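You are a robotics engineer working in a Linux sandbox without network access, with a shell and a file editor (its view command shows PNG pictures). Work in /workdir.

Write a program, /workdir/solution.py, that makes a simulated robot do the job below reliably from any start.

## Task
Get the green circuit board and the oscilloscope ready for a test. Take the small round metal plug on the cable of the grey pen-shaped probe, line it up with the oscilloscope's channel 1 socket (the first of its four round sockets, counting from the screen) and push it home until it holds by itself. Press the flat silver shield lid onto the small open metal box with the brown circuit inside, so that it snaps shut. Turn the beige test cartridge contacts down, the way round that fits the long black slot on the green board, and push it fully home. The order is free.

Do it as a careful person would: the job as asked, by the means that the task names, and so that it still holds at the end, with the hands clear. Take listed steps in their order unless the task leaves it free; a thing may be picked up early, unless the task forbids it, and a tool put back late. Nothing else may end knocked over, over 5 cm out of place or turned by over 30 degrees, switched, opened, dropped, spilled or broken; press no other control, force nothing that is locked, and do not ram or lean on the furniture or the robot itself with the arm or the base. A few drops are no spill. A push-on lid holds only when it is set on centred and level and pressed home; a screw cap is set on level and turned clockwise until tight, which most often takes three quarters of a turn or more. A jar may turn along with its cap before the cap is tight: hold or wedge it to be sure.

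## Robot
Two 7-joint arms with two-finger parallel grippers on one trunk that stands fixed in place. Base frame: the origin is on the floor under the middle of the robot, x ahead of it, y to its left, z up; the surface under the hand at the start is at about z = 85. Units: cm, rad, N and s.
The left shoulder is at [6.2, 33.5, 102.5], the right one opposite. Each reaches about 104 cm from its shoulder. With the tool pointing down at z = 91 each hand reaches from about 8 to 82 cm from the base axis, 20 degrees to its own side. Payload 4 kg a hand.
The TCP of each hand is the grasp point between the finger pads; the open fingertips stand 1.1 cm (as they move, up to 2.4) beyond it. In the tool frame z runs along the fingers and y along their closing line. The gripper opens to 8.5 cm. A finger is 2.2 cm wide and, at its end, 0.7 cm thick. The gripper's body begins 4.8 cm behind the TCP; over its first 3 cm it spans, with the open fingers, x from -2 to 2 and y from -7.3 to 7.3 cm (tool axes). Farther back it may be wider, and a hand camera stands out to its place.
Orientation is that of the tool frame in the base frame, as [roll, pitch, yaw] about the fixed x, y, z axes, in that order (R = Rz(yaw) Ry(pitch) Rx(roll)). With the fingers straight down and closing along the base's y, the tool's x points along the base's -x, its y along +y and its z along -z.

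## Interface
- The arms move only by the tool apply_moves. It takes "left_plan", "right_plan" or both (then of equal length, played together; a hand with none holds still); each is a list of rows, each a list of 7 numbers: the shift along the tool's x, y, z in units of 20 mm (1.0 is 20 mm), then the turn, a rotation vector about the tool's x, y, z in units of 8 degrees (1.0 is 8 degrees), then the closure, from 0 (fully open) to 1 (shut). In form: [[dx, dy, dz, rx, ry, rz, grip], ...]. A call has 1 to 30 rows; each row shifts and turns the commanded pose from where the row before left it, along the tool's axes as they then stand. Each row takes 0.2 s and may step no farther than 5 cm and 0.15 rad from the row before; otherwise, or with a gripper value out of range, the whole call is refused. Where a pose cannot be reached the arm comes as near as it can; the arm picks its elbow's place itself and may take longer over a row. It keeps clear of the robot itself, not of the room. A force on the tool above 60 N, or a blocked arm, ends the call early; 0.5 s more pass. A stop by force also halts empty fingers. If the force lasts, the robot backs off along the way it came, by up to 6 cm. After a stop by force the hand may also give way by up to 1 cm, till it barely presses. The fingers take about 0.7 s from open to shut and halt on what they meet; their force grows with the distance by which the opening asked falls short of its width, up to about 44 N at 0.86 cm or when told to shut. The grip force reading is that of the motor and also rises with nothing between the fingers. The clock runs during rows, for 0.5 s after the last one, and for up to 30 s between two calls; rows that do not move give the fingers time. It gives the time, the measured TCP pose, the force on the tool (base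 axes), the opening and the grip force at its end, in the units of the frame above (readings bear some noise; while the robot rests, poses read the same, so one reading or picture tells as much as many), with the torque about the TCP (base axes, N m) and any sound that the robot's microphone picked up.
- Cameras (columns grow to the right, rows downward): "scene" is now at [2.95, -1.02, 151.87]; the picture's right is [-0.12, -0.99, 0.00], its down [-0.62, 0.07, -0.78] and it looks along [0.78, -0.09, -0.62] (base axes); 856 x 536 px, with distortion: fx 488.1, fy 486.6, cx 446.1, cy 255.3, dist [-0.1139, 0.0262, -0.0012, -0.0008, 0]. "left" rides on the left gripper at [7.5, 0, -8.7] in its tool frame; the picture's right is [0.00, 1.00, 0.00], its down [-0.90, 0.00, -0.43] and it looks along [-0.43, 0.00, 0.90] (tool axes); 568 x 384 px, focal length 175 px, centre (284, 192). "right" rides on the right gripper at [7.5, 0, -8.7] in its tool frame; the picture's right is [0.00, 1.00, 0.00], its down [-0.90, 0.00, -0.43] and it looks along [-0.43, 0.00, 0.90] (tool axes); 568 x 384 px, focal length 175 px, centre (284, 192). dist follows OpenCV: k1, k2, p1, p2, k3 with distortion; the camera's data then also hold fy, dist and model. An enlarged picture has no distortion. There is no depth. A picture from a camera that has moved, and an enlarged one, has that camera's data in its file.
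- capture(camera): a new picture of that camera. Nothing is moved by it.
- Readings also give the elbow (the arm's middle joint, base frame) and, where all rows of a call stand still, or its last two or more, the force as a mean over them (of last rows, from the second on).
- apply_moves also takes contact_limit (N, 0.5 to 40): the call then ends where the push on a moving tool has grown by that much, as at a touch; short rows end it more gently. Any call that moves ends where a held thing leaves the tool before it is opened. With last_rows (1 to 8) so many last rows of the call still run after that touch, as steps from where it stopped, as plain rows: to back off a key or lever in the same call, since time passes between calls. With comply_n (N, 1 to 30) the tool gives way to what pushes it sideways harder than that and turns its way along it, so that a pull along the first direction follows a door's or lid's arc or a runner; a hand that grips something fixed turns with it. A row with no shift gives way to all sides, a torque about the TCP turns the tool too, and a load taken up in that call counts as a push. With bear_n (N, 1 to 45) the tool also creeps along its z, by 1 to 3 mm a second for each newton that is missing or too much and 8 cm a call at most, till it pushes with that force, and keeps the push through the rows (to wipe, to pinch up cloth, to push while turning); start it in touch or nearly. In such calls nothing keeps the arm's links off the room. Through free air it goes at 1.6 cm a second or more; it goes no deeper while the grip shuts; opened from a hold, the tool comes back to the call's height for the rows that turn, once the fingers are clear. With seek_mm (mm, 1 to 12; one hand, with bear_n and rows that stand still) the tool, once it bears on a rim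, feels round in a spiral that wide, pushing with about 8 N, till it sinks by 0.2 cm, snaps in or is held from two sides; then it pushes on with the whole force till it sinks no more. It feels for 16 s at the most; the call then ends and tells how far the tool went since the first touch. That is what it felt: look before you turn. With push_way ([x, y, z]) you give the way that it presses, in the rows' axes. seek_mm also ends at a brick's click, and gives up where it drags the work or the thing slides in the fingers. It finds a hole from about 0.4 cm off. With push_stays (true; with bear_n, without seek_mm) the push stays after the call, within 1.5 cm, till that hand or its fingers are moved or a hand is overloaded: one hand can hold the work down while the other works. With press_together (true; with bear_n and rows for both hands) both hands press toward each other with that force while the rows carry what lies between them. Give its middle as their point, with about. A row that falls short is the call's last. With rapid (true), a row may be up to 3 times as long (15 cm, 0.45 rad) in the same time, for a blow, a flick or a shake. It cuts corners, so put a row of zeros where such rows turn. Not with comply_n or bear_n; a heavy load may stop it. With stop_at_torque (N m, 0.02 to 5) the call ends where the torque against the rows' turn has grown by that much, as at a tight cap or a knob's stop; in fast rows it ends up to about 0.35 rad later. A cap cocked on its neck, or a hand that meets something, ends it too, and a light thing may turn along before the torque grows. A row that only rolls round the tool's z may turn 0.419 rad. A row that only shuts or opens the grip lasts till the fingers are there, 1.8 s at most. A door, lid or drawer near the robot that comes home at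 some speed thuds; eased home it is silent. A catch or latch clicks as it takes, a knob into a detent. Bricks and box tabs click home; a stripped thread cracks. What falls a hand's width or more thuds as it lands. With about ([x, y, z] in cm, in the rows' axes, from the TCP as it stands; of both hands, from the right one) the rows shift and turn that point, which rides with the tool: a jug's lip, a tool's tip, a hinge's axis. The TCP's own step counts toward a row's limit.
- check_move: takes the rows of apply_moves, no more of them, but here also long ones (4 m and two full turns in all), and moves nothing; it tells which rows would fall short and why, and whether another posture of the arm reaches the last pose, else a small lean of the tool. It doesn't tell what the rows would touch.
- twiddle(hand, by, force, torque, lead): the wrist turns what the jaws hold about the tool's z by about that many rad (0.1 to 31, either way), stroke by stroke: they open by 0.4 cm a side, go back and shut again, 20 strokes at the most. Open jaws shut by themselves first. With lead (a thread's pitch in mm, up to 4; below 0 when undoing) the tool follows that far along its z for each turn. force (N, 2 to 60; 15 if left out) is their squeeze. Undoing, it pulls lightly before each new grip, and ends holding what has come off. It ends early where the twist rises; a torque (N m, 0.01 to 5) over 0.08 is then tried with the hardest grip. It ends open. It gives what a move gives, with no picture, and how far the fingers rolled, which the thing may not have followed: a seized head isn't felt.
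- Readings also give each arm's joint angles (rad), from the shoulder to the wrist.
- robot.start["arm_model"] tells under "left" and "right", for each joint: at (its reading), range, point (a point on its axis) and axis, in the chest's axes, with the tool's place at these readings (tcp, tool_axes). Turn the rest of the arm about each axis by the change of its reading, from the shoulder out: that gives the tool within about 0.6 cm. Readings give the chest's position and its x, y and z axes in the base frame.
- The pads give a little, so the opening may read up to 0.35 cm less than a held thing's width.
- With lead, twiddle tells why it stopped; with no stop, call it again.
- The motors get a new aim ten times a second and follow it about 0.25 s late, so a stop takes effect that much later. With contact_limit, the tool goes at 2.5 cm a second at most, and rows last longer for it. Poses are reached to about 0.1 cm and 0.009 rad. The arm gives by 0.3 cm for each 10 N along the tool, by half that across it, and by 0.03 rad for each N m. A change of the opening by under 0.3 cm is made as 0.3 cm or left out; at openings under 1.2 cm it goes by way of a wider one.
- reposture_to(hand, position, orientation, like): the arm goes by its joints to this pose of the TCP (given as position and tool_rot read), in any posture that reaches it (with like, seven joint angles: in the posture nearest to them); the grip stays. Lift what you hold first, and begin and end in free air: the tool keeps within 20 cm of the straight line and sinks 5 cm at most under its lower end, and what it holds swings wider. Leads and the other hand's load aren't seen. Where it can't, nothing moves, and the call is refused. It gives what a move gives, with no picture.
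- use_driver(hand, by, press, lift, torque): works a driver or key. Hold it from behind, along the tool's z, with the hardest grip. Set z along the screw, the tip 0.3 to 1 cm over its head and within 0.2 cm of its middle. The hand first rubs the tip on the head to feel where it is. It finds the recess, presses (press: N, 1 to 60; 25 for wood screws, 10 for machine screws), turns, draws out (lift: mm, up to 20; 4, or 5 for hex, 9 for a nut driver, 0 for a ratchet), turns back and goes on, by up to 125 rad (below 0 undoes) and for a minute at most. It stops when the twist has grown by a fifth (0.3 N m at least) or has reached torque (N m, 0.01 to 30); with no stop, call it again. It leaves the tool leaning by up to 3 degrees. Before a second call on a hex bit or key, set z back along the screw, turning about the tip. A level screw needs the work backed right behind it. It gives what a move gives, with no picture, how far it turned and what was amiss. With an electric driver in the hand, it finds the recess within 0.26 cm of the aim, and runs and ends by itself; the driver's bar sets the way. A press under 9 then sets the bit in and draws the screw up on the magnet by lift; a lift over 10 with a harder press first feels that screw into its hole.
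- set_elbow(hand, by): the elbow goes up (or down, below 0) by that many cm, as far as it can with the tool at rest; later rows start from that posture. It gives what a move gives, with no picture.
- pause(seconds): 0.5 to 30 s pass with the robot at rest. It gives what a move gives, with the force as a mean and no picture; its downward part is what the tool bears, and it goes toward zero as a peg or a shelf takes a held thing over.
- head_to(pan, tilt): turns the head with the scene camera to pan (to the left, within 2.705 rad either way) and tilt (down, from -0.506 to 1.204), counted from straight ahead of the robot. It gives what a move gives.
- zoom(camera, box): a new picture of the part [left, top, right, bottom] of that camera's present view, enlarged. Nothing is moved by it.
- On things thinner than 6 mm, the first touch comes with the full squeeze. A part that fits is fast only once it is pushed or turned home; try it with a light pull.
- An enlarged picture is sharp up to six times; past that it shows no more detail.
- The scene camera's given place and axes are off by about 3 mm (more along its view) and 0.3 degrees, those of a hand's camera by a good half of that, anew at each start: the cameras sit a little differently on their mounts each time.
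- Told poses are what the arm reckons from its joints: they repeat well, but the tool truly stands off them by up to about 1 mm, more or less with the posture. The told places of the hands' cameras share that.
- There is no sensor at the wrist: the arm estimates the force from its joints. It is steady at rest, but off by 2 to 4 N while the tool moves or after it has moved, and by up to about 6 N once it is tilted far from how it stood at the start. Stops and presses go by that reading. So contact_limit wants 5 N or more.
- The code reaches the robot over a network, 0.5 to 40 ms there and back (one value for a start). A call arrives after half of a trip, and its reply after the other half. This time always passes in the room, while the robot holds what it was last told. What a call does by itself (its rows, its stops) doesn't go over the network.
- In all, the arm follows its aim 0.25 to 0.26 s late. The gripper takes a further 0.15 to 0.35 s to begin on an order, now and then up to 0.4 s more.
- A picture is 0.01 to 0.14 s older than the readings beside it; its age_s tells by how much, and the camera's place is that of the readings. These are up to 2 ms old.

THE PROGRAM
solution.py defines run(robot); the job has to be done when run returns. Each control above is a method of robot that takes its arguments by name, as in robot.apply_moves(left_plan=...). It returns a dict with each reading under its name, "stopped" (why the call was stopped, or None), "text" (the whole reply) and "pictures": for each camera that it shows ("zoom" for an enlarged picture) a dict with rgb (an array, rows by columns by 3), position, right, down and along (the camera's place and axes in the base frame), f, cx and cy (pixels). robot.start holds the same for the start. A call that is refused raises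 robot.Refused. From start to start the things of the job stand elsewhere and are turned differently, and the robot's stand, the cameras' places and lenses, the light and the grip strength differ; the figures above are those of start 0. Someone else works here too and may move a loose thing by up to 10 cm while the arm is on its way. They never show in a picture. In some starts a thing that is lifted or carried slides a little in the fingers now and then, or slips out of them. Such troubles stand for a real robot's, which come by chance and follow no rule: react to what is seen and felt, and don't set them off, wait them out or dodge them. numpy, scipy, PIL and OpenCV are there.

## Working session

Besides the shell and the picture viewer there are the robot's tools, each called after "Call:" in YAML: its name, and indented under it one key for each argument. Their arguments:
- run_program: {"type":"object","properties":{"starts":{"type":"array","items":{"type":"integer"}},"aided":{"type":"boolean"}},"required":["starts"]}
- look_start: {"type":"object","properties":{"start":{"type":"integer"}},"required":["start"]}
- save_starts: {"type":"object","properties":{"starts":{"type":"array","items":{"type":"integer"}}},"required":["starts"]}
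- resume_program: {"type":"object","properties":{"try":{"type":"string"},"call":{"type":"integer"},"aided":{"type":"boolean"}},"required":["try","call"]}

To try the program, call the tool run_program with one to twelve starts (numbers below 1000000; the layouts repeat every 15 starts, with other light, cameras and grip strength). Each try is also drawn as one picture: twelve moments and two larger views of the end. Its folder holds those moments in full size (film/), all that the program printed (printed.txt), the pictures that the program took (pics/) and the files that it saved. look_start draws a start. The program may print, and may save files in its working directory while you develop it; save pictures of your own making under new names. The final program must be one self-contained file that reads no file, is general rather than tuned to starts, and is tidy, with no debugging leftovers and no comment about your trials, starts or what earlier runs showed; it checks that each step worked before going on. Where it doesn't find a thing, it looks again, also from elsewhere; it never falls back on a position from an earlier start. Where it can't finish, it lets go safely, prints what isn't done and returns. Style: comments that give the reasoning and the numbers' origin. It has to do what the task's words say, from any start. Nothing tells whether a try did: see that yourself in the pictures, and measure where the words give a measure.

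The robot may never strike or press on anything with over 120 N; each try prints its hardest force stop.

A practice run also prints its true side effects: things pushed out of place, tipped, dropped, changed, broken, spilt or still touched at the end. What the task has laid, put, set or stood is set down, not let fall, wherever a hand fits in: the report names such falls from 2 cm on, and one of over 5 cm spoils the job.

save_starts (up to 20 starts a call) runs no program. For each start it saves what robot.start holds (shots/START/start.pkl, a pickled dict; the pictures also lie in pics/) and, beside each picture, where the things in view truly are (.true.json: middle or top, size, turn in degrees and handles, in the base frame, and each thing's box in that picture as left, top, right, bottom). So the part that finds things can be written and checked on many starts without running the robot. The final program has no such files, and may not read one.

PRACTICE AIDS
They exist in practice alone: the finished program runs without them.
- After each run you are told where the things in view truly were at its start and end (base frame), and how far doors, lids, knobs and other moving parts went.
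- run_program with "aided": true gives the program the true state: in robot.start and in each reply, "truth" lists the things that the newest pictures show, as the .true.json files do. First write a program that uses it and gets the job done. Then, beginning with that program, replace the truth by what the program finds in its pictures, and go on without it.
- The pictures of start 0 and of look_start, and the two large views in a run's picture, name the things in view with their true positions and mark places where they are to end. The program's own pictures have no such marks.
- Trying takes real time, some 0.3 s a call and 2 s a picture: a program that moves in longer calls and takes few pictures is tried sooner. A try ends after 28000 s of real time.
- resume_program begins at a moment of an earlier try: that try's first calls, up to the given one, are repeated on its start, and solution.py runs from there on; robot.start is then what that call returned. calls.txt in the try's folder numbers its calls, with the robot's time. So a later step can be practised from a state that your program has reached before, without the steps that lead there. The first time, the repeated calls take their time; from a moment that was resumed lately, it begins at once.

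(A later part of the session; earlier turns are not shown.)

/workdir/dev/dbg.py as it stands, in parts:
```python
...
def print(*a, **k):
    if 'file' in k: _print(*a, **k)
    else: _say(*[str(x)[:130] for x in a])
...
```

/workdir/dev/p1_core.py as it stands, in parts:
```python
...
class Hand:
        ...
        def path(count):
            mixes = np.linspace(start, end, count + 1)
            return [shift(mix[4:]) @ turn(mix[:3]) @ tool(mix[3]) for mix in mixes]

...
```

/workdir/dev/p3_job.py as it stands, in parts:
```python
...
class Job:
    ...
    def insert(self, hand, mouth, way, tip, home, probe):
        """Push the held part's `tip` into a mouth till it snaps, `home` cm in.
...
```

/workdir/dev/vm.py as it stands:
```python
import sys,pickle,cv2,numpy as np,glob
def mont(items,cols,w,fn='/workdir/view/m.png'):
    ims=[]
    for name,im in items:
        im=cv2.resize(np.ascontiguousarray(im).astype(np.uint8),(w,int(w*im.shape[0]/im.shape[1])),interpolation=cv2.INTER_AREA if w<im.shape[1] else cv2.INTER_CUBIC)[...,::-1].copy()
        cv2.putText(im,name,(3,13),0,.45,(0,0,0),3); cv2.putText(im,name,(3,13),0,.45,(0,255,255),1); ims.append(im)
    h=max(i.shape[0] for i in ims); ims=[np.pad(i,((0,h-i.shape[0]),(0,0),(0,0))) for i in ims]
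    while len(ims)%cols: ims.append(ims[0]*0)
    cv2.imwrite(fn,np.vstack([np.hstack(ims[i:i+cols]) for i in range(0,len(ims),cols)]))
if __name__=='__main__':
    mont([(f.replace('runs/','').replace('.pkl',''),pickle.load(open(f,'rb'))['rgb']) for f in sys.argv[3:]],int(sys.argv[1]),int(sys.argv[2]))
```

```bash
cd /workdir && sed -n 118,145p runs/021_start34/log.txt | cut -c1-170; tail -14 runs/021_start34/calls.txt | cut -c1-260
```

```text
304.7 locate slot v41 [77.21  1.37 96.  ] 0.89
304.7 measure slot v42 [77.19  1.45 87.27 94.69] match [0.66]
306.2 grip right cartridge v43 [-0.    0.    0.03] [-0.05  1.29  0.03] match 0.56 46 open 1.41
314.2 lined up cartridge call 219 [ 0.49 -0.08 -0.02 -0.16 -0.02  0.26] twist 158 strain 0.90 lean 26 q7 151
315.5    push d -0.46 [ 0.46 -0.15 -0.01 -0.13 -0.07  0.66] F [-1.   1.1  4.1] left F 
316.8    push d -0.41 [ 0.41 -0.22 -0.02 -0.06 -0.23  0.95] F [0.  1.7 7.2] left F 
318.2    push d -0.34 [ 0.35 -0.3  -0.   -0.22 -0.12  1.24] F [-1.   1.5 10.5] left F 
319.5    push d -0.26 [ 0.26 -0.5  -0.05 -0.12 -0.33  1.41] F [-0.3  0.7 12.6] left F 
320.8    push d -0.26 [ 0.26 -0.49 -0.05 -0.26 -0.27  1.41] F [-2.  -0.1 16.7] left F 
321.9    push d -0.26 [ 0.26 -0.5  -0.06 -0.21 -0.38  1.58] F [-3.1 -0.7 19.4] left F 
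322.8    push d -0.26 [ 0.26 -0.5  -0.06 -0.21 -0.38  1.58] F [-3.6 -0.9 20.4] left F 
323.7    push d -0.26 [ 0.26 -0.5  -0.07 -0.21 -0.38  1.58] F [-4.3 -1.3 22.3] left F 
323.7 SLID right cartridge v44 [-0.34 -0.01 -0.49] [ 0.05  3.82 -0.08] match 0.80 46 open 1.41
323.7 SEEK cartridge
329.8    push d -0.85 [ 0.85 -0.3  -0.07 -0.09 -0.4  -2.24] F [ 0.6  1.6 13.2] left F 
330.9    push d -0.85 [ 0.85 -0.27 -0.06 -0.03 -0.3  -2.35] F [2.2 2.8 8.4] left F 
331.8    push d -0.93 [ 0.93 -0.13 -0.03 -0.   -0.15 -2.75] F [2.6 1.5 4.4] left F 
348.5    sought d -0.87 [ 0.87  0.09  0.1  -0.11  0.47 -2.98]
349.4    push d -0.87 [ 0.87  0.1   0.06 -0.79  0.55 -3.1 ] F [-1.8 -4.8  4.9] left F 
350.3    push d -0.88 [ 0.88  0.11 -0.02 -0.91  0.45 -3.1 ] F [ 1.4 -4.5  2.5] left F 
352.2    push d -1.05 [ 1.06  0.39 -0.47 -0.66 -0.02 -3.78] F [-1.9 -0.2 -1.7] left F 
354.1    push d -1.52 [ 1.53  0.36 -0.5  -0.77  0.09 -3.67] F [-1.3 -1.5 -3.6] left F 
354.1 #236 Trouble: the cartridge did not snap home.
356.1 locate slot v45 [76.69  1.75 94.  ] 0.87
356.1 measure slot v46 [76.84  1.91 87.07 92.94] match [0.75]
357.6 grip right cartridge v47 [-0.02  0.01  0.01] [-0.03  0.02 -0.  ] match 0.83 4 open 1.41
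361.6 #245 Trouble: the right hand cannot reach [77.  2. 91.].
363.9 Traceback (most recent call last):
234 350.3 s apply_moves
235 352.2 s apply_moves
236 354.1 s apply_moves
237 355.2 s apply_moves
238 356.1 s apply_moves
239 356.1 s zoom
240 356.4 s zoom
241 357.6 s apply_moves
242 357.6 s zoom
243 359.2 s apply_moves
244 360.3 s apply_moves
245 361.6 s apply_moves
246 362.8 s apply_moves
247 363.9 s apply_moves
```

```bash
cd /workdir && ls runs/021_start34/film; python3 - <<'E'
import cv2
im=cv2.imread('/workdir/runs/021_start34/film.png'); print(im.shape); cv2.imwrite('/workdir/view/m.png',im[400:])
E
```

```text
00_0s.png
01_20s.png
02_44s.png
03_60s.png
04_78s.png
05_104s.png
06_128s.png
07_176s.png
08_208s.png
09_246s.png
10_312s.png
11_364s.png
(1000, 1280, 3)
```

View /workdir/view/m.png

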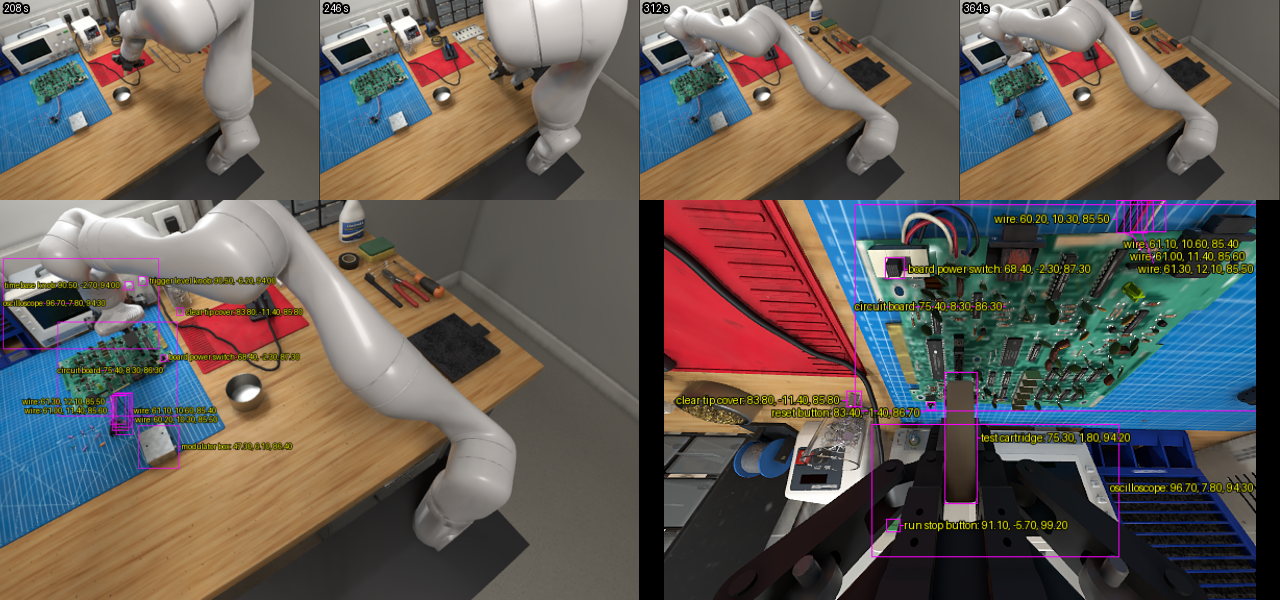

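```bash
cd /workdir && python3 - <<'E'
import cv2,glob,sys
sys.path.insert(0,'dev')
from vm import mont
out=[]
for f in sorted(glob.glob('runs/021_start34/film/*.png'))[2:]:
    im=cv2.imread(f)[...,::-1]; out.append((f.split('/')[-1],im[130:400,0:330].copy()))
mont(out,5,360)
E
```

```text
(no output)
```

View /workdir/view/m.png

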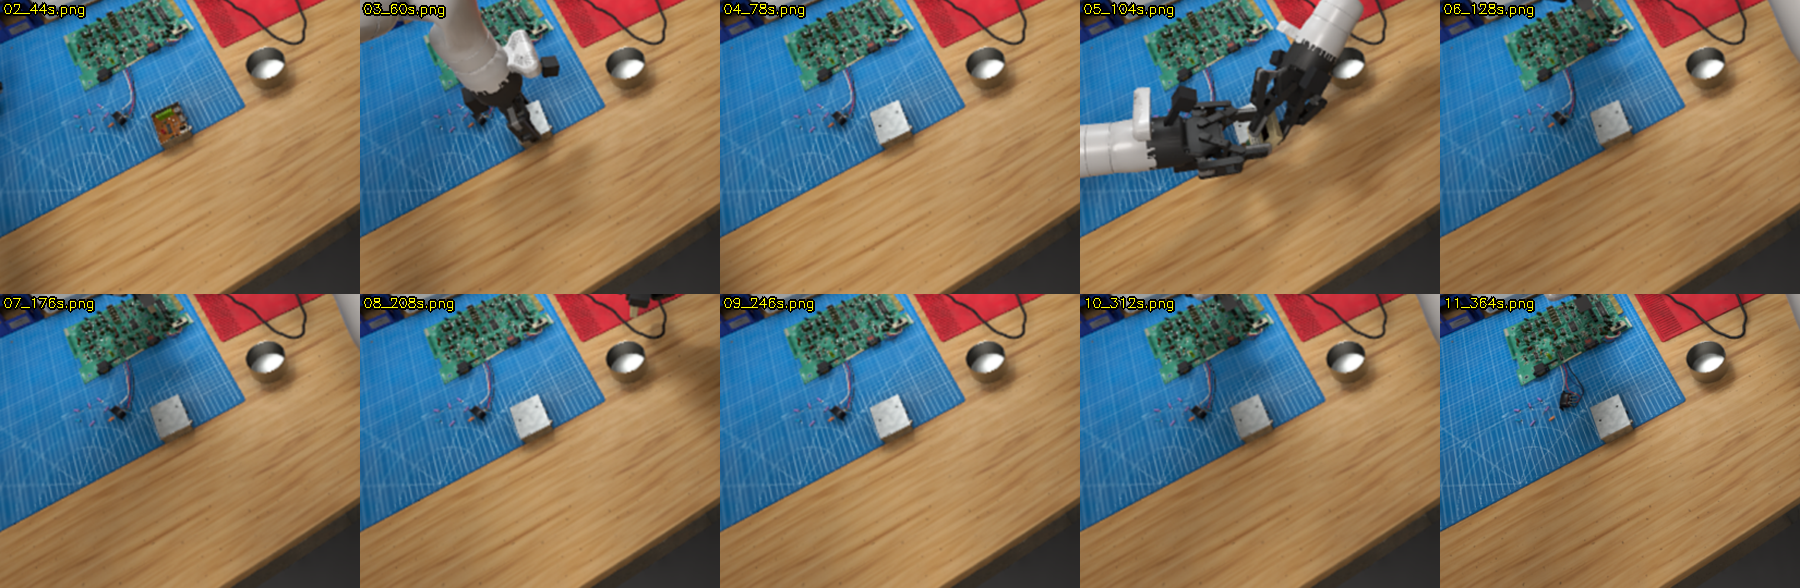

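Call:
run_program:
  starts: [34,47,48,49,50,51,52,54,56,57,58,59]

```text
start 34: the program ran to its end; ended at 254 s after 179 calls; force stops 0; side effects: wick was pushed out of place; tape was pushed out of place; spray was pushed out of place; solder mat was pushed out of place; main board was pushed out of place; cap tray was pushed out of place; picture: runs/022_start34/film.png
truly, at the start (base frame, cm): probe plug middle [71.3, -54.0, 85.7], turned -90.0 degrees; oscilloscope middle [96.7, 7.8, 94.3], turned -90.0 degrees; modulator box middle [47.4, 6.1, 86.4], turned 178.0 degrees; circuit board middle [75.7, 7.9, 86.3], turned 6.0 degrees; scrap tin middle [48.5, -14.0, 87.0], turned -90.0 degrees; power connector middle [54.7, 14.6, 86.2], turned -161.0 degrees
truly, at the end (base frame, cm): probe plug middle [72.0, -53.3, 86.1], turned -101.0 degrees; oscilloscope middle [96.7, 7.8, 94.3], turned -90.0 degrees; modulator box middle [47.4, 6.0, 86.4], turned 178.0 degrees; circuit board middle [72.0, -26.4, 86.3], turned 25.0 degrees; frequency button middle [91.1, 22.0, 98.4], slid to -0.0 (shut 0.0, open 0.2); peak volts button middle [91.1, 22.0, 96.4], slid to -0.0 (shut 0.0, open 0.2); trace up button middle [91.1, 22.0, 94.4], slid to -0.0 (shut 0.0, open 0.2); auto button middle [91.1, -2.3, 99.2], slid to -0.0 (shut 0.0, open 0.2); volts knob middle [90.5, 1.1, 94.0], turned to 0.0 degrees (shut 0.0, open 270.0); trace down button middle [91.1, 22.0, 92.4], slid to -0.0 (shut 0.0, open 0.2); soldering iron middle [67.2, -59.1, 89.6], turned -30.0 degrees; probe cable middle [57.4, -45.4, 85.9]; run stop button middle [91.1, -5.7, 99.2], slid to -0.0 (shut 0.0, open 0.2); timebase knob middle [90.5, -2.7, 94.0], turned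 to 0.0 degrees (shut 0.0, open 270.0); oscilloscope probe middle [60.9, -63.8, 85.6], turned -9.0 degrees; oscilloscope power button middle [91.1, 20.6, 88.0], slid to -0.0 (shut 0.0, open 0.2)
truly, parts that move: frequency button slides from 0 (shut) to 2 (open) mm: -0 at the start, -0 to -0 on the way, -0 at the end; output button slides from 0 (shut) to 2 (open) mm: -0 at the start, -0 to -0 on the way, -0 at the end; extractor switch turns from 0 (shut) to 24 (open) degrees: -0 at the start, -0 to -0 on the way, -0 at the end; oscilloscope power button slides from 0 (shut) to 2 (open) mm: -0 at the start, -0 to -0 on the way, -0 at the end; channel switch slides from 0 (shut) to 4 (open) mm: -0 at the start, -0 to -0 on the way, -0 at the end; voltage dial turns from 0 (shut) to 270 (open) degrees: 0 at the start, 0 to 0 on the way, 0 at the end; power supply switch turns from 0 (shut) to 24 (open) degrees: -0 at the start, -0 to -0 on the way, -0 at the end; volts knob turns from 0 (shut) to 270 (open) degrees: 0 at the start, 0 to 0 on the way, 0 at the end
198.6 #138 Trouble: the right hand cannot reach [83.  6. 92.].
200.8 #140 Trouble: the right hand cannot reach [81.  6. 95.].
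217.3 #153 Trouble: the right hand cannot reach [83.  6. 92.].
219.5 #155 Trouble: the right hand cannot reach [81.  6. 95.].
237.7 #170 Trouble: the right hand cannot reach [84.  6. 90.].
253.7 #179 Not done: connecting the plug.

start 47: the program ran to its end; ended at 218 s after 157 calls; force stops 0; side effects: none; picture: runs/022_start47/film.png
truly, at the start (base frame, cm): probe plug middle [71.3, -59.0, 85.7], turned -90.0 degrees; oscilloscope middle [96.7, 2.8, 94.3], turned -90.0 degrees; modulator box middle [63.5, 29.4, 86.4], turned -178.0 degrees; circuit board middle [66.7, 0.6, 86.3], turned -90.0 degrees; scrap tin middle [48.5, -19.0, 87.0], turned -90.0 degrees
truly, at the end (base frame, cm): probe plug middle [89.0, 0.8, 88.3], turned -90.0 degrees; oscilloscope middle [97.0, 2.9, 94.3], turned -89.0 degrees; modulator box middle [63.6, 29.4, 86.4], turned -178.0 degrees; circuit board middle [66.7, 0.6, 86.3], turned -90.0 degrees; frequency button middle [91.1, 17.0, 98.4], slid to -0.0 (shut 0.0, open 0.2); peak volts button middle [91.1, 17.0, 96.4], slid to -0.0 (shut 0.0, open 0.2); trace up button middle [91.1, 17.0, 94.4], slid to -0.0 (shut 0.0, open 0.2); test cartridge middle [60.2, -0.2, 89.9], turned -90.0 degrees; auto button middle [91.6, -7.3, 99.2], slid to -0.0 (shut 0.0, open 0.2); trace down button middle [91.1, 17.0, 92.4], slid to -0.0 (shut 0.0, open 0.2); volts knob middle [91.0, -3.9, 94.0], turned to 0.0 degrees (shut 0.0, open 270.0); run stop button middle [91.7, -10.7, 99.2], slid to -0.0 (shut 0.0, open 0.2); timebase knob middle [91.0, -7.7, 94.0], turned to 0.0 degrees (shut 0.0, open 270.0); oscilloscope power button middle [91.2, 15.6, 88.0], slid to -0.0 (shut 0.0, open 0.2); wire middle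 [72.0, 14.5, 85.4]; wire middle [71.4, 14.7, 85.4]
truly, parts that move: output button slides from 0 (shut) to 2 (open) mm: -0 at the start, -0 to -0 on the way, -0 at the end; channel switch slides from 0 (shut) to 4 (open) mm: 0 at the start, 0 to 0 on the way, 0 at the end; voltage dial turns from 0 (shut) to 270 (open) degrees: 0 at the start, 0 to 0 on the way, 0 at the end; extractor switch turns from 0 (shut) to 24 (open) degrees: -0 at the start, -0 to -0 on the way, -0 at the end; volts knob turns from 0 (shut) to 270 (open) degrees: 0 at the start, 0 to 0 on the way, 0 at the end; timebase knob turns from 0 (shut) to 270 (open) degrees: 0 at the start, 0 to 0 on the way, 0 at the end; reset button slides from 0 (shut) to 2 (open) mm: -0 at the start, -0 to -0 on the way, -0 at the end; board power switch slides from 0 (shut) to 5 (open) mm: 0 at the start, 0 to 0 on the way, 0 at the end
217.6 #157 All three steps are done.

start 48: the program ran to its end; ended at 222 s after 158 calls; force stops 0; side effects: none; picture: runs/022_start48/film.png
truly, at the start (base frame, cm): probe plug middle [71.3, -54.0, 85.7], turned -90.0 degrees; oscilloscope middle [96.7, 7.8, 94.3], turned -90.0 degrees; modulator box middle [48.9, 9.5, 86.4], turned 100.0 degrees; circuit board middle [66.7, 5.6, 86.3], turned -90.0 degrees; scrap tin middle [48.5, -14.0, 87.0], turned -90.0 degrees
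truly, at the end (base frame, cm): probe plug middle [88.8, 5.9, 88.3], turned -91.0 degrees; oscilloscope middle [96.8, 7.8, 94.3], turned -89.0 degrees; modulator box middle [48.8, 9.5, 86.4], turned 100.0 degrees; circuit board middle [66.7, 5.6, 86.3], turned -90.0 degrees; frequency button middle [91.1, 22.0, 98.4], slid to -0.0 (shut 0.0, open 0.2); peak volts button middle [91.1, 22.0, 96.4], slid to -0.0 (shut 0.0, open 0.2); trace up button middle [91.1, 22.0, 94.4], slid to -0.0 (shut 0.0, open 0.2); test cartridge middle [60.2, 4.8, 89.9], turned -90.0 degrees; auto button middle [91.4, -2.3, 99.2], slid to -0.0 (shut 0.0, open 0.2); volts knob middle [90.8, 1.1, 94.0], turned to 0.0 degrees (shut 0.0, open 270.0); trace down button middle [91.1, 22.0, 92.4], slid to -0.0 (shut 0.0, open 0.2); run stop button middle [91.4, -5.7, 99.2], slid to -0.0 (shut 0.0, open 0.2); timebase knob middle [90.8, -2.7, 94.0], turned to 0.0 degrees (shut 0.0, open 270.0); oscilloscope power button middle [91.1, 20.6, 88.0], slid to -0.0 (shut 0.0, open 0.2); wire middle [72.0, 19.5, 85.4]; wire middle [71.3, 19.7, 85.4]
truly, parts that move: output button slides from 0 (shut) to 2 (open) mm: -0 at the start, -0 to -0 on the way, -0 at the end; oscilloscope power button slides from 0 (shut) to 2 (open) mm: -0 at the start, -0 to -0 on the way, -0 at the end; channel switch slides from 0 (shut) to 4 (open) mm: 0 at the start, 0 to 0 on the way, 0 at the end; reset button slides from 0 (shut) to 2 (open) mm: -0 at the start, -0 to -0 on the way, -0 at the end; board power switch slides from 0 (shut) to 5 (open) mm: 0 at the start, 0 to 0 on the way, 0 at the end; voltage dial turns from 0 (shut) to 270 (open) degrees: 0 at the start, 0 to 0 on the way, 0 at the end; extractor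 switch turns from 0 (shut) to 24 (open) degrees: -0 at the start, -0 to -0 on the way, -0 at the end; auto button slides from 0 (shut) to 2 (open) mm: -0 at the start, -0 to -0 on the way, -0 at the end
221.7 #158 All three steps are done.

start 49: the program ran to its end; ended at 291 s after 215 calls; force stops 0; side effects: none; picture: runs/022_start49/film.png
truly, at the start (base frame, cm): probe plug middle [71.3, -54.0, 85.7], turned -90.0 degrees; oscilloscope middle [96.7, 7.8, 94.3], turned -90.0 degrees; modulator box middle [47.4, 6.1, 86.4], turned 178.0 degrees; circuit board middle [75.7, 7.9, 86.3], turned 6.0 degrees; scrap tin middle [48.5, -14.0, 87.0], turned -90.0 degrees; power connector middle [54.7, 14.6, 86.2], turned -161.0 degrees
truly, at the end (base frame, cm): probe plug middle [88.9, 5.8, 88.3], turned -90.0 degrees; oscilloscope middle [96.9, 7.9, 94.3], turned -89.0 degrees; modulator box middle [47.5, 5.9, 86.4], turned 177.0 degrees; circuit board middle [75.6, 5.7, 86.3], turned 3.0 degrees; frequency button middle [91.1, 22.0, 98.4], slid to -0.0 (shut 0.0, open 0.2); peak volts button middle [91.1, 22.0, 96.4], slid to -0.0 (shut 0.0, open 0.2); test cartridge middle [76.8, -1.0, 90.0], turned 3.0 degrees; trace up button middle [91.1, 22.0, 94.4], slid to -0.0 (shut 0.0, open 0.2); auto button middle [91.5, -2.3, 99.2], slid to -0.0 (shut 0.0, open 0.2); volts knob middle [90.9, 1.1, 94.0], turned to 0.0 degrees (shut 0.0, open 270.0); run stop button middle [91.6, -5.7, 99.2], slid to -0.0 (shut 0.0, open 0.2); timebase knob middle [91.0, -2.7, 94.0], turned to 0.0 degrees (shut 0.0, open 270.0); wire middle [61.4, 10.5, 85.5]; wire middle [61.5, 11.1, 85.4]; wire middle [61.1, 10.6, 85.4]; wire middle [60.4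, 10.3, 85.4]
truly, parts that move: output button slides from 0 (shut) to 2 (open) mm: -0 at the start, -0 to -0 on the way, -0 at the end; extractor switch turns from 0 (shut) to 24 (open) degrees: -0 at the start, -0 to -0 on the way, -0 at the end; voltage dial turns from 0 (shut) to 270 (open) degrees: 0 at the start, 0 to 0 on the way, 0 at the end; channel switch slides from 0 (shut) to 4 (open) mm: -0 at the start, -0 to -0 on the way, 0 at the end; volts knob turns from 0 (shut) to 270 (open) degrees: 0 at the start, 0 to 0 on the way, 0 at the end; timebase knob turns from 0 (shut) to 270 (open) degrees: 0 at the start, 0 to 0 on the way, 0 at the end; auto button slides from 0 (shut) to 2 (open) mm: -0 at the start, -0 to -0 on the way, -0 at the end; trigger level knob turns from 0 (shut) to 270 (open) degrees: 135 at the start, 135 to 135 on the way, 135 at the end
147.6 #106 Trouble: the cartridge did not snap home.
224.0 #160 Trouble: the right hand cannot reach [83.  6. 92.].
226.0 #162 Trouble: the right hand cannot reach [81.  6. 95.].
244.0 #177 Trouble: the right hand cannot reach [84.  6. 90.].
246.3 #179 Trouble: the right hand cannot reach [81.  6. 95.].
290.9 #215 All three steps are done.

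start 50: the program ran to its end; ended at 235 s after 180 calls; force stops 0; side effects: none; picture: runs/022_start50/film.png
truly, at the start (base frame, cm): probe plug middle [71.3, -59.0, 85.7], turned -90.0 degrees; oscilloscope middle [96.7, 2.8, 94.3], turned -90.0 degrees; modulator box middle [64.0, 28.6, 86.4], turned 46.0 degrees; circuit board middle [66.7, 0.6, 86.3], turned -90.0 degrees; scrap tin middle [48.5, -19.0, 87.0], turned -90.0 degrees
truly, at the end (base frame, cm): probe plug middle [88.7, 0.8, 88.3], turned -90.0 degrees; oscilloscope middle [96.8, 2.8, 94.3], turned -90.0 degrees; modulator box middle [64.0, 28.6, 86.4], turned 46.0 degrees; circuit board middle [66.7, 0.6, 86.3], turned -90.0 degrees; frequency button middle [91.1, 17.0, 98.4], slid to -0.0 (shut 0.0, open 0.2); peak volts button middle [91.1, 17.0, 96.4], slid to -0.0 (shut 0.0, open 0.2); trace up button middle [91.1, 17.0, 94.4], slid to -0.0 (shut 0.0, open 0.2); auto button middle [91.3, -7.3, 99.2], slid to -0.0 (shut 0.0, open 0.2); test cartridge middle [60.2, -0.2, 89.9], turned -90.0 degrees; volts knob middle [90.7, -3.9, 94.0], turned to 0.0 degrees (shut 0.0, open 270.0); trace down button middle [91.1, 17.0, 92.4], slid to -0.0 (shut 0.0, open 0.2); run stop button middle [91.3, -10.7, 99.2], slid to -0.0 (shut 0.0, open 0.2); timebase knob middle [90.7, -7.7, 94.0], turned to 0.0 degrees (shut 0.0, open 270.0); oscilloscope power button middle [91.2, 15.6, 88.0], slid to -0.0 (shut 0.0, open 0.2); wire middle [72.0, 14.5, 85.4]; wire middle [71.4, 14.7, 85.4]
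truly, parts that move: output button slides from 0 (shut) to 2 (open) mm: -0 at the start, -0 to -0 on the way, -0 at the end; channel switch slides from 0 (shut) to 4 (open) mm: 0 at the start, 0 to 0 on the way, 0 at the end; voltage dial turns from 0 (shut) to 270 (open) degrees: 0 at the start, 0 to 0 on the way, 0 at the end; extractor switch turns from 0 (shut) to 24 (open) degrees: -0 at the start, -0 to -0 on the way, -0 at the end; power supply switch turns from 0 (shut) to 24 (open) degrees: -0 at the start, -0 to -0 on the way, -0 at the end; volts knob turns from 0 (shut) to 270 (open) degrees: 0 at the start, 0 to 0 on the way, 0 at the end; timebase knob turns from 0 (shut) to 270 (open) degrees: 0 at the start, 0 to 0 on the way, 0 at the end; reset button slides from 0 (shut) to 2 (open) mm: -0 at the start, -0 to -0 on the way, -0 at the end
 35.0 #31 Trouble: the lid is nowhere to be seen.
235.2 #180 All three steps are done.

start 51: the program ran to its end; ended at 232 s after 169 calls; force stops 0; side effects: none; picture: runs/022_start51/film.png
truly, at the start (base frame, cm): probe plug middle [71.3, -54.0, 85.7], turned -90.0 degrees; oscilloscope middle [96.7, 7.8, 94.3], turned -90.0 degrees; modulator box middle [63.5, 26.3, 86.4], turned 177.0 degrees; circuit board middle [66.7, 5.6, 86.3], turned -90.0 degrees; scrap tin middle [48.5, -14.0, 87.0], turned -90.0 degrees
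truly, at the end (base frame, cm): probe plug middle [88.7, 5.8, 88.4], turned -90.0 degrees; oscilloscope middle [96.8, 7.8, 94.3], turned -89.0 degrees; modulator box middle [63.5, 26.2, 86.4], turned 177.0 degrees; circuit board middle [66.7, 5.6, 86.3], turned -90.0 degrees; frequency button middle [91.1, 22.0, 98.4], slid to -0.0 (shut 0.0, open 0.2); peak volts button middle [91.1, 22.0, 96.4], slid to -0.0 (shut 0.0, open 0.2); test cartridge middle [60.2, 4.8, 89.9], turned -90.0 degrees; trace up button middle [91.1, 22.0, 94.4], slid to -0.0 (shut 0.0, open 0.2); auto button middle [91.3, -2.3, 99.2], slid to -0.0 (shut 0.0, open 0.2); volts knob middle [90.7, 1.1, 94.0], turned to 0.0 degrees (shut 0.0, open 270.0); trace down button middle [91.1, 22.0, 92.4], slid to -0.0 (shut 0.0, open 0.2); run stop button middle [91.4, -5.7, 99.2], slid to -0.0 (shut 0.0, open 0.2); timebase knob middle [90.8, -2.7, 94.0], turned to 0.0 degrees (shut 0.0, open 270.0); oscilloscope power button middle [91.1, 20.6, 88.0], slid to -0.0 (shut 0.0, open 0.2); board power switch middle [56.6, 13.3, 87.3], slid to 0.0 (shut 0.0, open 0.5); wire middle [72.0, 19.5, 85.4]
truly, parts that move: output button slides from 0 (shut) to 2 (open) mm: -0 at the start, -0 to -0 on the way, -0 at the end; channel switch slides from 0 (shut) to 4 (open) mm: 0 at the start, 0 to 0 on the way, 0 at the end; voltage dial turns from 0 (shut) to 270 (open) degrees: 0 at the start, 0 to 0 on the way, 0 at the end; extractor switch turns from 0 (shut) to 24 (open) degrees: -0 at the start, -0 to -0 on the way, -0 at the end; reset button slides from 0 (shut) to 2 (open) mm: -0 at the start, -0 to -0 on the way, -0 at the end; board power switch slides from 0 (shut) to 5 (open) mm: 0 at the start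, 0 to 0 on the way, 0 at the end; timebase knob turns from 0 (shut) to 270 (open) degrees: 0 at the start, 0 to 0 on the way, 0 at the end; temperature dial turns from 0 (shut) to 270 (open) degrees: 0 at the start, 0 to 0 on the way, 0 at the end
 80.8 #62 Trouble: stopped in row 3 (left hand): the held thing left the tool; the commanded pose is now the measured one.
232.5 #169 All three steps are done.

start 52: the program ran to its end; ended at 211 s after 155 calls; force stops 0; side effects: none; picture: runs/022_start52/film.png
truly, at the start (base frame, cm): probe plug middle [71.3, -54.0, 85.7], turned -90.0 degrees; oscilloscope middle [96.7, 7.8, 94.3], turned -90.0 degrees; modulator box middle [51.4, 37.1, 86.4], turned -51.0 degrees; circuit board middle [66.7, 5.6, 86.3], turned -90.0 degrees; scrap tin middle [48.5, -14.0, 87.0], turned -90.0 degrees; reset button middle [56.5, -1.7, 86.7], slid to -0.0 (shut 0.0, open 0.2)
truly, at the end (base frame, cm): probe plug middle [88.8, 5.9, 88.3], turned -90.0 degrees; oscilloscope middle [96.8, 7.8, 94.3], turned -90.0 degrees; modulator box middle [51.5, 37.1, 86.4], turned -51.0 degrees; circuit board middle [66.7, 5.5, 86.3], turned -90.0 degrees; frequency button middle [91.1, 22.0, 98.4], slid to -0.0 (shut 0.0, open 0.2); peak volts button middle [91.1, 22.0, 96.4], slid to -0.0 (shut 0.0, open 0.2); trace up button middle [91.1, 22.0, 94.4], slid to -0.0 (shut 0.0, open 0.2); test cartridge middle [60.2, 4.7, 89.9], turned -90.0 degrees; auto button middle [91.3, -2.3, 99.2], slid to -0.0 (shut 0.0, open 0.2); volts knob middle [90.7, 1.1, 94.0], turned to 0.0 degrees (shut 0.0, open 270.0); trace down button middle [91.1, 22.0, 92.4], slid to -0.0 (shut 0.0, open 0.2); run stop button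 middle [91.3, -5.7, 99.2], slid to -0.0 (shut 0.0, open 0.2); timebase knob middle [90.7, -2.7, 94.0], turned to 0.0 degrees (shut 0.0, open 270.0); oscilloscope power button middle [91.2, 20.6, 88.0], slid to -0.0 (shut 0.0, open 0.2); wire middle [72.0, 19.5, 85.4]; wire middle [71.4, 19.6, 85.4]
truly, parts that move: reset button slides from 0 (shut) to 2 (open) mm: -0 at the start, -0 to -0 on the way, -0 at the end; board power switch slides from 0 (shut) to 5 (open) mm: 0 at the start, 0 to 0 on the way, 0 at the end; channel switch slides from 0 (shut) to 4 (open) mm: 0 at the start, 0 to 0 on the way, 0 at the end; output button slides from 0 (shut) to 2 (open) mm: -0 at the start, -0 to -0 on the way, -0 at the end; oscilloscope power button slides from 0 (shut) to 2 (open) mm: -0 at the start, -0 to -0 on the way, -0 at the end; voltage dial turns from 0 (shut) to 270 (open) degrees: 0 at the start, 0 to 0 on the way, 0 at the end; extractor switch turns from 0 (shut) to 24 (open) degrees: -0 at the start, -0 to -0 on the way, -0 at the end; volts knob turns from 0 (shut) to 270 (open) degrees: 0 at the start, 0 to 0 on the way, 0 at the end
210.8 #155 All three steps are done.

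start 54: the program ran to its end; ended at 230 s after 158 calls; force stops 0; side effects: none; picture: runs/022_start54/film.png
truly, at the start (base frame, cm): probe plug middle [71.3, -54.0, 85.7], turned -90.0 degrees; oscilloscope middle [96.7, 7.8, 94.3], turned -90.0 degrees; modulator box middle [65.1, 37.3, 86.4], turned -142.0 degrees; circuit board middle [66.7, 5.6, 86.3], turned -90.0 degrees; scrap tin middle [48.5, -14.0, 87.0], turned -90.0 degrees
truly, at the end (base frame, cm): probe plug middle [88.7, 5.9, 88.3], turned -90.0 degrees; oscilloscope middle [96.7, 7.8, 94.3], turned -90.0 degrees; modulator box middle [65.0, 37.4, 86.4], turned -141.0 degrees; circuit board middle [66.8, 5.6, 86.3], turned -90.0 degrees; frequency button middle [91.1, 22.0, 98.4], slid to -0.0 (shut 0.0, open 0.2); peak volts button middle [91.1, 22.0, 96.4], slid to -0.0 (shut 0.0, open 0.2); test cartridge middle [60.3, 4.8, 89.9], turned -90.0 degrees; trace up button middle [91.1, 22.0, 94.4], slid to -0.0 (shut 0.0, open 0.2); auto button middle [91.1, -2.3, 99.2], slid to -0.0 (shut 0.0, open 0.2); volts knob middle [90.5, 1.1, 94.0], turned to 0.0 degrees (shut 0.0, open 270.0); trace down button middle [91.1, 22.0, 92.4], slid to -0.0 (shut 0.0, open 0.2); run stop button middle [91.1, -5.7, 99.2], slid to -0.0 (shut 0.0, open 0.2); timebase knob middle [90.6, -2.7, 94.0], turned to 0.0 degrees (shut 0.0, open 270.0); oscilloscope power button middle [91.1, 20.6, 88.0], slid to -0.0 (shut 0.0, open 0.2); wire middle [72.0, 19.5, 85.4]; board power switch middle [56.7, 13.3, 87.3], slid to 0.0 (shut 0.0, open 0.5)
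truly, parts that move: output button slides from 0 (shut) to 2 (open) mm: -0 at the start, -0 to -0 on the way, -0 at the end; channel switch slides from 0 (shut) to 4 (open) mm: 0 at the start, 0 to 0 on the way, 0 at the end; voltage dial turns from 0 (shut) to 270 (open) degrees: 0 at the start, 0 to 0 on the way, 0 at the end; power supply switch turns from 0 (shut) to 24 (open) degrees: -0 at the start, -0 to -0 on the way, -0 at the end; volts knob turns from 0 (shut) to 270 (open) degrees: 0 at the start, 0 to 0 on the way, 0 at the end; timebase knob turns from 0 (shut) to 270 (open) degrees: 0 at the start, 0 to 0 on the way, 0 at the end; reset button slides from 0 (shut) to 2 (open) mm: -0 at the start, -0 to -0 on the way, -0 at the end; board power switch slides from 0 (shut) to 5 (open) mm: 0 at the start, 0 to 0 on the way, 0 at the end
230.4 #158 All three steps are done.

start 56: the program ran to its end; ended at 268 s after 215 calls; force stops 0; side effects: none; picture: runs/022_start56/film.png
truly, at the start (base frame, cm): probe plug middle [71.3, -49.0, 85.7], turned -90.0 degrees; oscilloscope middle [96.7, 12.8, 94.3], turned -90.0 degrees; modulator box middle [52.2, 29.8, 86.4], turned 14.0 degrees; circuit board middle [69.8, 8.7, 86.3], turned -89.0 degrees; scrap tin middle [48.5, -9.0, 87.0], turned -90.0 degrees
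truly, at the end (base frame, cm): probe plug middle [88.7, 10.9, 88.4], turned -90.0 degrees; oscilloscope middle [96.8, 12.8, 94.3], turned -90.0 degrees; modulator box middle [52.2, 29.8, 86.4], turned 14.0 degrees; circuit board middle [69.9, 8.7, 86.3], turned -89.0 degrees; frequency button middle [91.1, 27.0, 98.4], slid to -0.0 (shut 0.0, open 0.2); test cartridge middle [63.4, 7.8, 89.9], turned -89.0 degrees; peak volts button middle [91.1, 27.0, 96.4], slid to -0.0 (shut 0.0, open 0.2); auto button middle [91.3, 2.7, 99.2], slid to -0.0 (shut 0.0, open 0.2); volts knob middle [90.7, 6.1, 94.0], turned to 0.0 degrees (shut 0.0, open 270.0); run stop button middle [91.3, -0.7, 99.2], slid to -0.0 (shut 0.0, open 0.2); timebase knob middle [90.7, 2.3, 94.0], turned to 0.0 degrees (shut 0.0, open 270.0); wire middle [74.9, 22.7, 85.4]; trigger level knob middle [90.7, -1.2, 94.0], turned to 135.0 degrees (shut 0.0, open 270.0); spent carbon filter middle [95.3, 39.2, 102.4], turned -90.0 degrees; pulled capacitor middle [57.1, 22.3, 85.5], turned 129.0 degrees; pulled capacitor middle [59.8, 24.8, 85.5], turned -178.0 degrees
truly, parts that move: board power switch slides from 0 (shut) to 5 (open) mm: 0 at the start, 0 to 0 on the way, 0 at the end; channel switch slides from 0 (shut) to 4 (open) mm: 0 at the start, 0 to 0 on the way, 0 at the end; output button slides from 0 (shut) to 2 (open) mm: -0 at the start, -0 to -0 on the way, -0 at the end; oscilloscope power button slides from 0 (shut) to 2 (open) mm: -0 at the start, -0 to -0 on the way, -0 at the end; voltage dial turns from 0 (shut) to 270 (open) degrees: 0 at the start, 0 to 0 on the way, 0 at the end; extractor switch turns from 0 (shut) to 24 (open) degrees: -0 at the start, -0 to -0 on the way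, -0 at the end; power supply switch turns from 0 (shut) to 24 (open) degrees: -0 at the start, -0 to -0 on the way, -0 at the end; timebase knob turns from 0 (shut) to 270 (open) degrees: 0 at the start, 0 to 0 on the way, 0 at the end
 51.5 #37 Trouble: stopped in row 6 (left hand): the held thing left the tool; the commanded pose is now the measured one.
 84.6 #69 Trouble: the lid is nowhere to be seen.
 95.6 #82 Trouble: the lid is nowhere to be seen.
106.6 #95 Trouble: the lid is nowhere to be seen.
117.6 #108 Trouble: the lid is nowhere to be seen.
267.9 #215 Not done: shutting the lid.

start 57: the program ran to its end; ended at 265 s after 179 calls; force stops 0; side effects: none; picture: runs/022_start57/film.png
truly, at the start (base frame, cm): probe plug middle [71.3, -54.0, 85.7], turned -90.0 degrees; oscilloscope middle [96.7, 7.8, 94.3], turned -90.0 degrees; modulator box middle [56.5, 33.9, 86.4], turned -31.0 degrees; circuit board middle [66.7, 5.6, 86.3], turned -90.0 degrees; scrap tin middle [48.5, -14.0, 87.0], turned -90.0 degrees; reset button middle [56.5, -1.7, 86.7], slid to -0.0 (shut 0.0, open 0.2); board power switch middle [56.6, 13.3, 87.3], slid to 0.0 (shut 0.0, open 0.5)
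truly, at the end (base frame, cm): probe plug middle [88.7, 5.9, 88.4], turned -91.0 degrees; oscilloscope middle [96.7, 7.8, 94.3], turned -90.0 degrees; modulator box middle [56.6, 34.0, 86.4], turned -31.0 degrees; circuit board middle [66.8, 5.7, 86.3], turned -90.0 degrees; frequency button middle [91.1, 22.0, 98.4], slid to -0.0 (shut 0.0, open 0.2); peak volts button middle [91.1, 22.0, 96.4], slid to -0.0 (shut 0.0, open 0.2); trace up button middle [91.1, 22.0, 94.4], slid to -0.0 (shut 0.0, open 0.2); test cartridge middle [60.2, 4.9, 89.9], turned -90.0 degrees; auto button middle [91.2, -2.3, 99.2], slid to -0.0 (shut 0.0, open 0.2); volts knob middle [90.6, 1.1, 94.0], turned to 0.0 degrees (shut 0.0, open 270.0); trace down button middle [91.1, 22.0, 92.4], slid to -0.0 (shut 0.0, open 0.2); run stop button middle [91.2, -5.7, 99.2], slid to -0.0 (shut 0.0, open 0.2); timebase knob middle [90.6, -2.7, 94.0], turned to 0.0 degrees (shut 0.0, open 270.0); oscilloscope power button middle [91.1, 20.6, 88.0], slid to -0.0 (shut 0.0, open 0.2); wire middle [72.0, 19.6, 85.4]; wire middle [71.4, 19.8, 85.4]
truly, parts that move: reset button slides from 0 (shut) to 2 (open) mm: -0 at the start, -0 to -0 on the way, -0 at the end; board power switch slides from 0 (shut) to 5 (open) mm: 0 at the start, 0 to 0 on the way, 0 at the end; frequency button slides from 0 (shut) to 2 (open) mm: -0 at the start, -0 to -0 on the way, -0 at the end; channel switch slides from 0 (shut) to 4 (open) mm: 0 at the start, 0 to 0 on the way, 0 at the end; output button slides from 0 (shut) to 2 (open) mm: -0 at the start, -0 to -0 on the way, -0 at the end; oscilloscope power button slides from 0 (shut) to 2 (open) mm: -0 at the start, -0 to -0 on the way, -0 at the end; voltage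 dial turns from 0 (shut) to 270 (open) degrees: 0 at the start, 0 to 0 on the way, 0 at the end; extractor switch turns from 0 (shut) to 24 (open) degrees: -0 at the start, -0 to -0 on the way, -0 at the end
152.7 #105 Trouble: the cartridge did not snap home.
264.5 #179 All three steps are done.

start 58: the program ran to its end; ended at 219 s after 158 calls; force stops 0; side effects: none; picture: runs/022_start58/film.png
truly, at the start (base frame, cm): probe plug middle [71.3, -54.0, 85.7], turned -90.0 degrees; oscilloscope middle [96.7, 7.8, 94.3], turned -90.0 degrees; modulator box middle [59.2, 32.5, 86.4], turned -175.0 degrees; circuit board middle [71.4, 6.0, 86.3], turned 2.0 degrees; scrap tin middle [48.5, -14.0, 87.0], turned -90.0 degrees; power connector middle [51.0, 14.4, 86.2], turned -166.0 degrees; wire middle [56.2, 10.2, 85.4]
truly, at the end (base frame, cm): probe plug middle [88.8, 5.9, 88.3], turned -90.0 degrees; oscilloscope middle [96.8, 7.8, 94.3], turned -89.0 degrees; modulator box middle [59.3, 32.5, 86.4], turned -175.0 degrees; circuit board middle [71.5, 6.0, 86.3], turned 2.0 degrees; frequency button middle [91.1, 22.0, 98.4], slid to -0.0 (shut 0.0, open 0.2); test cartridge middle [72.4, -0.5, 90.0], turned 2.0 degrees; peak volts button middle [91.1, 22.0, 96.4], slid to -0.0 (shut 0.0, open 0.2); trace up button middle [91.1, 22.0, 94.4], slid to -0.0 (shut 0.0, open 0.2); auto button middle [91.4, -2.3, 99.2], slid to -0.0 (shut 0.0, open 0.2); volts knob middle [90.7, 1.1, 94.0], turned to 0.0 degrees (shut 0.0, open 270.0); trace down button middle [91.1, 22.0, 92.4], slid to -0.0 (shut 0.0, open 0.2); run stop button middle [91.4, -5.7, 99.2], slid to -0.0 (shut 0.0, open 0.2); timebase knob middle [90.8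, -2.7, 94.0], turned to 0.0 degrees (shut 0.0, open 270.0); oscilloscope power button middle [91.2, 20.6, 88.0], slid to -0.0 (shut 0.0, open 0.2); trigger level knob middle [90.8, -6.2, 94.0], turned to 135.0 degrees (shut 0.0, open 270.0); spent carbon filter middle [95.3, 34.2, 102.4], turned -90.0 degrees
truly, parts that move: output button slides from 0 (shut) to 2 (open) mm: -0 at the start, -0 to -0 on the way, -0 at the end; extractor switch turns from 0 (shut) to 24 (open) degrees: -0 at the start, -0 to -0 on the way, -0 at the end; voltage dial turns from 0 (shut) to 270 (open) degrees: 0 at the start, 0 to 0 on the way, 0 at the end; channel switch slides from 0 (shut) to 4 (open) mm: 0 at the start, 0 to 0 on the way, 0 at the end; volts knob turns from 0 (shut) to 270 (open) degrees: 0 at the start, 0 to 0 on the way, 0 at the end; auto button slides from 0 (shut) to 2 (open) mm: -0 at the start, -0 to -0 on the way, -0 at the end; trigger level knob turns from 0 (shut) to 270 (open) degrees: 135 at the start, 135 to 135 on the way, 135 at the end; run stop button slides from 0 (shut) to 2 (open) mm: -0 at the start, -0 to -0 on the way, -0 at the end
218.9 #158 All three steps are done.

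start 59: the program ran to its end; ended at 215 s after 158 calls; force stops 0; side effects: none; picture: runs/022_start59/film.png
truly, at the start (base frame, cm): probe plug middle [71.3, -54.0, 85.7], turned -90.0 degrees; oscilloscope middle [96.7, 7.8, 94.3], turned -90.0 degrees; modulator box middle [60.0, 27.6, 86.4], turned -25.0 degrees; circuit board middle [69.1, 4.2, 86.3], turned -86.0 degrees; scrap tin middle [48.5, -14.0, 87.0], turned -90.0 degrees
truly, at the end (base frame, cm): probe plug middle [88.8, 5.9, 88.3], turned -90.0 degrees; oscilloscope middle [96.8, 7.8, 94.3], turned -89.0 degrees; modulator box middle [60.1, 27.6, 86.4], turned -25.0 degrees; circuit board middle [69.1, 4.2, 86.3], turned -86.0 degrees; frequency button middle [91.1, 22.0, 98.4], slid to -0.0 (shut 0.0, open 0.2); peak volts button middle [91.1, 22.0, 96.4], slid to -0.0 (shut 0.0, open 0.2); test cartridge middle [62.7, 3.0, 89.9], turned -86.0 degrees; trace up button middle [91.1, 22.0, 94.4], slid to -0.0 (shut 0.0, open 0.2); auto button middle [91.3, -2.3, 99.2], slid to -0.0 (shut 0.0, open 0.2); volts knob middle [90.7, 1.1, 94.0], turned to 0.0 degrees (shut 0.0, open 270.0); trace down button middle [91.1, 22.0, 92.4], slid to -0.0 (shut 0.0, open 0.2); run stop button middle [91.4, -5.7, 99.2], slid to -0.0 (shut 0.0, open 0.2); timebase knob middle [90.8, -2.7, 94.0], turned to 0.0 degrees (shut 0.0, open 270.0); board power switch middle [58.6, 11.3, 87.3], slid to 0.0 (shut 0.0, open 0.5); oscilloscope power button middle [91.2, 20.6, 88.0], slid to -0.0 (shut 0.0, open 0.2); wire middle [73.5, 18.5, 85.4]
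truly, parts that move: output button slides from 0 (shut) to 2 (open) mm: -0 at the start, -0 to -0 on the way, -0 at the end; channel switch slides from 0 (shut) to 4 (open) mm: 0 at the start, 0 to 0 on the way, 0 at the end; volts knob turns from 0 (shut) to 270 (open) degrees: 0 at the start, 0 to 0 on the way, 0 at the end; board power switch slides from 0 (shut) to 5 (open) mm: 0 at the start, 0 to 0 on the way, 0 at the end; voltage dial turns from 0 (shut) to 270 (open) degrees: 0 at the start, 0 to 0 on the way, 0 at the end; extractor switch turns from 0 (shut) to 24 (open) degrees: -0 at the start, -0 to -0 on the way, -0 at the end; timebase knob turns from 0 (shut) to 270 (open) degrees: 0 at the start, 0 to 0 on the way, 0 at the end; trigger level knob turns from 0 (shut) to 270 (open) degrees: 135 at the start, 135 to 135 on the way, 135 at the end
215.0 #158 All three steps are done.
```

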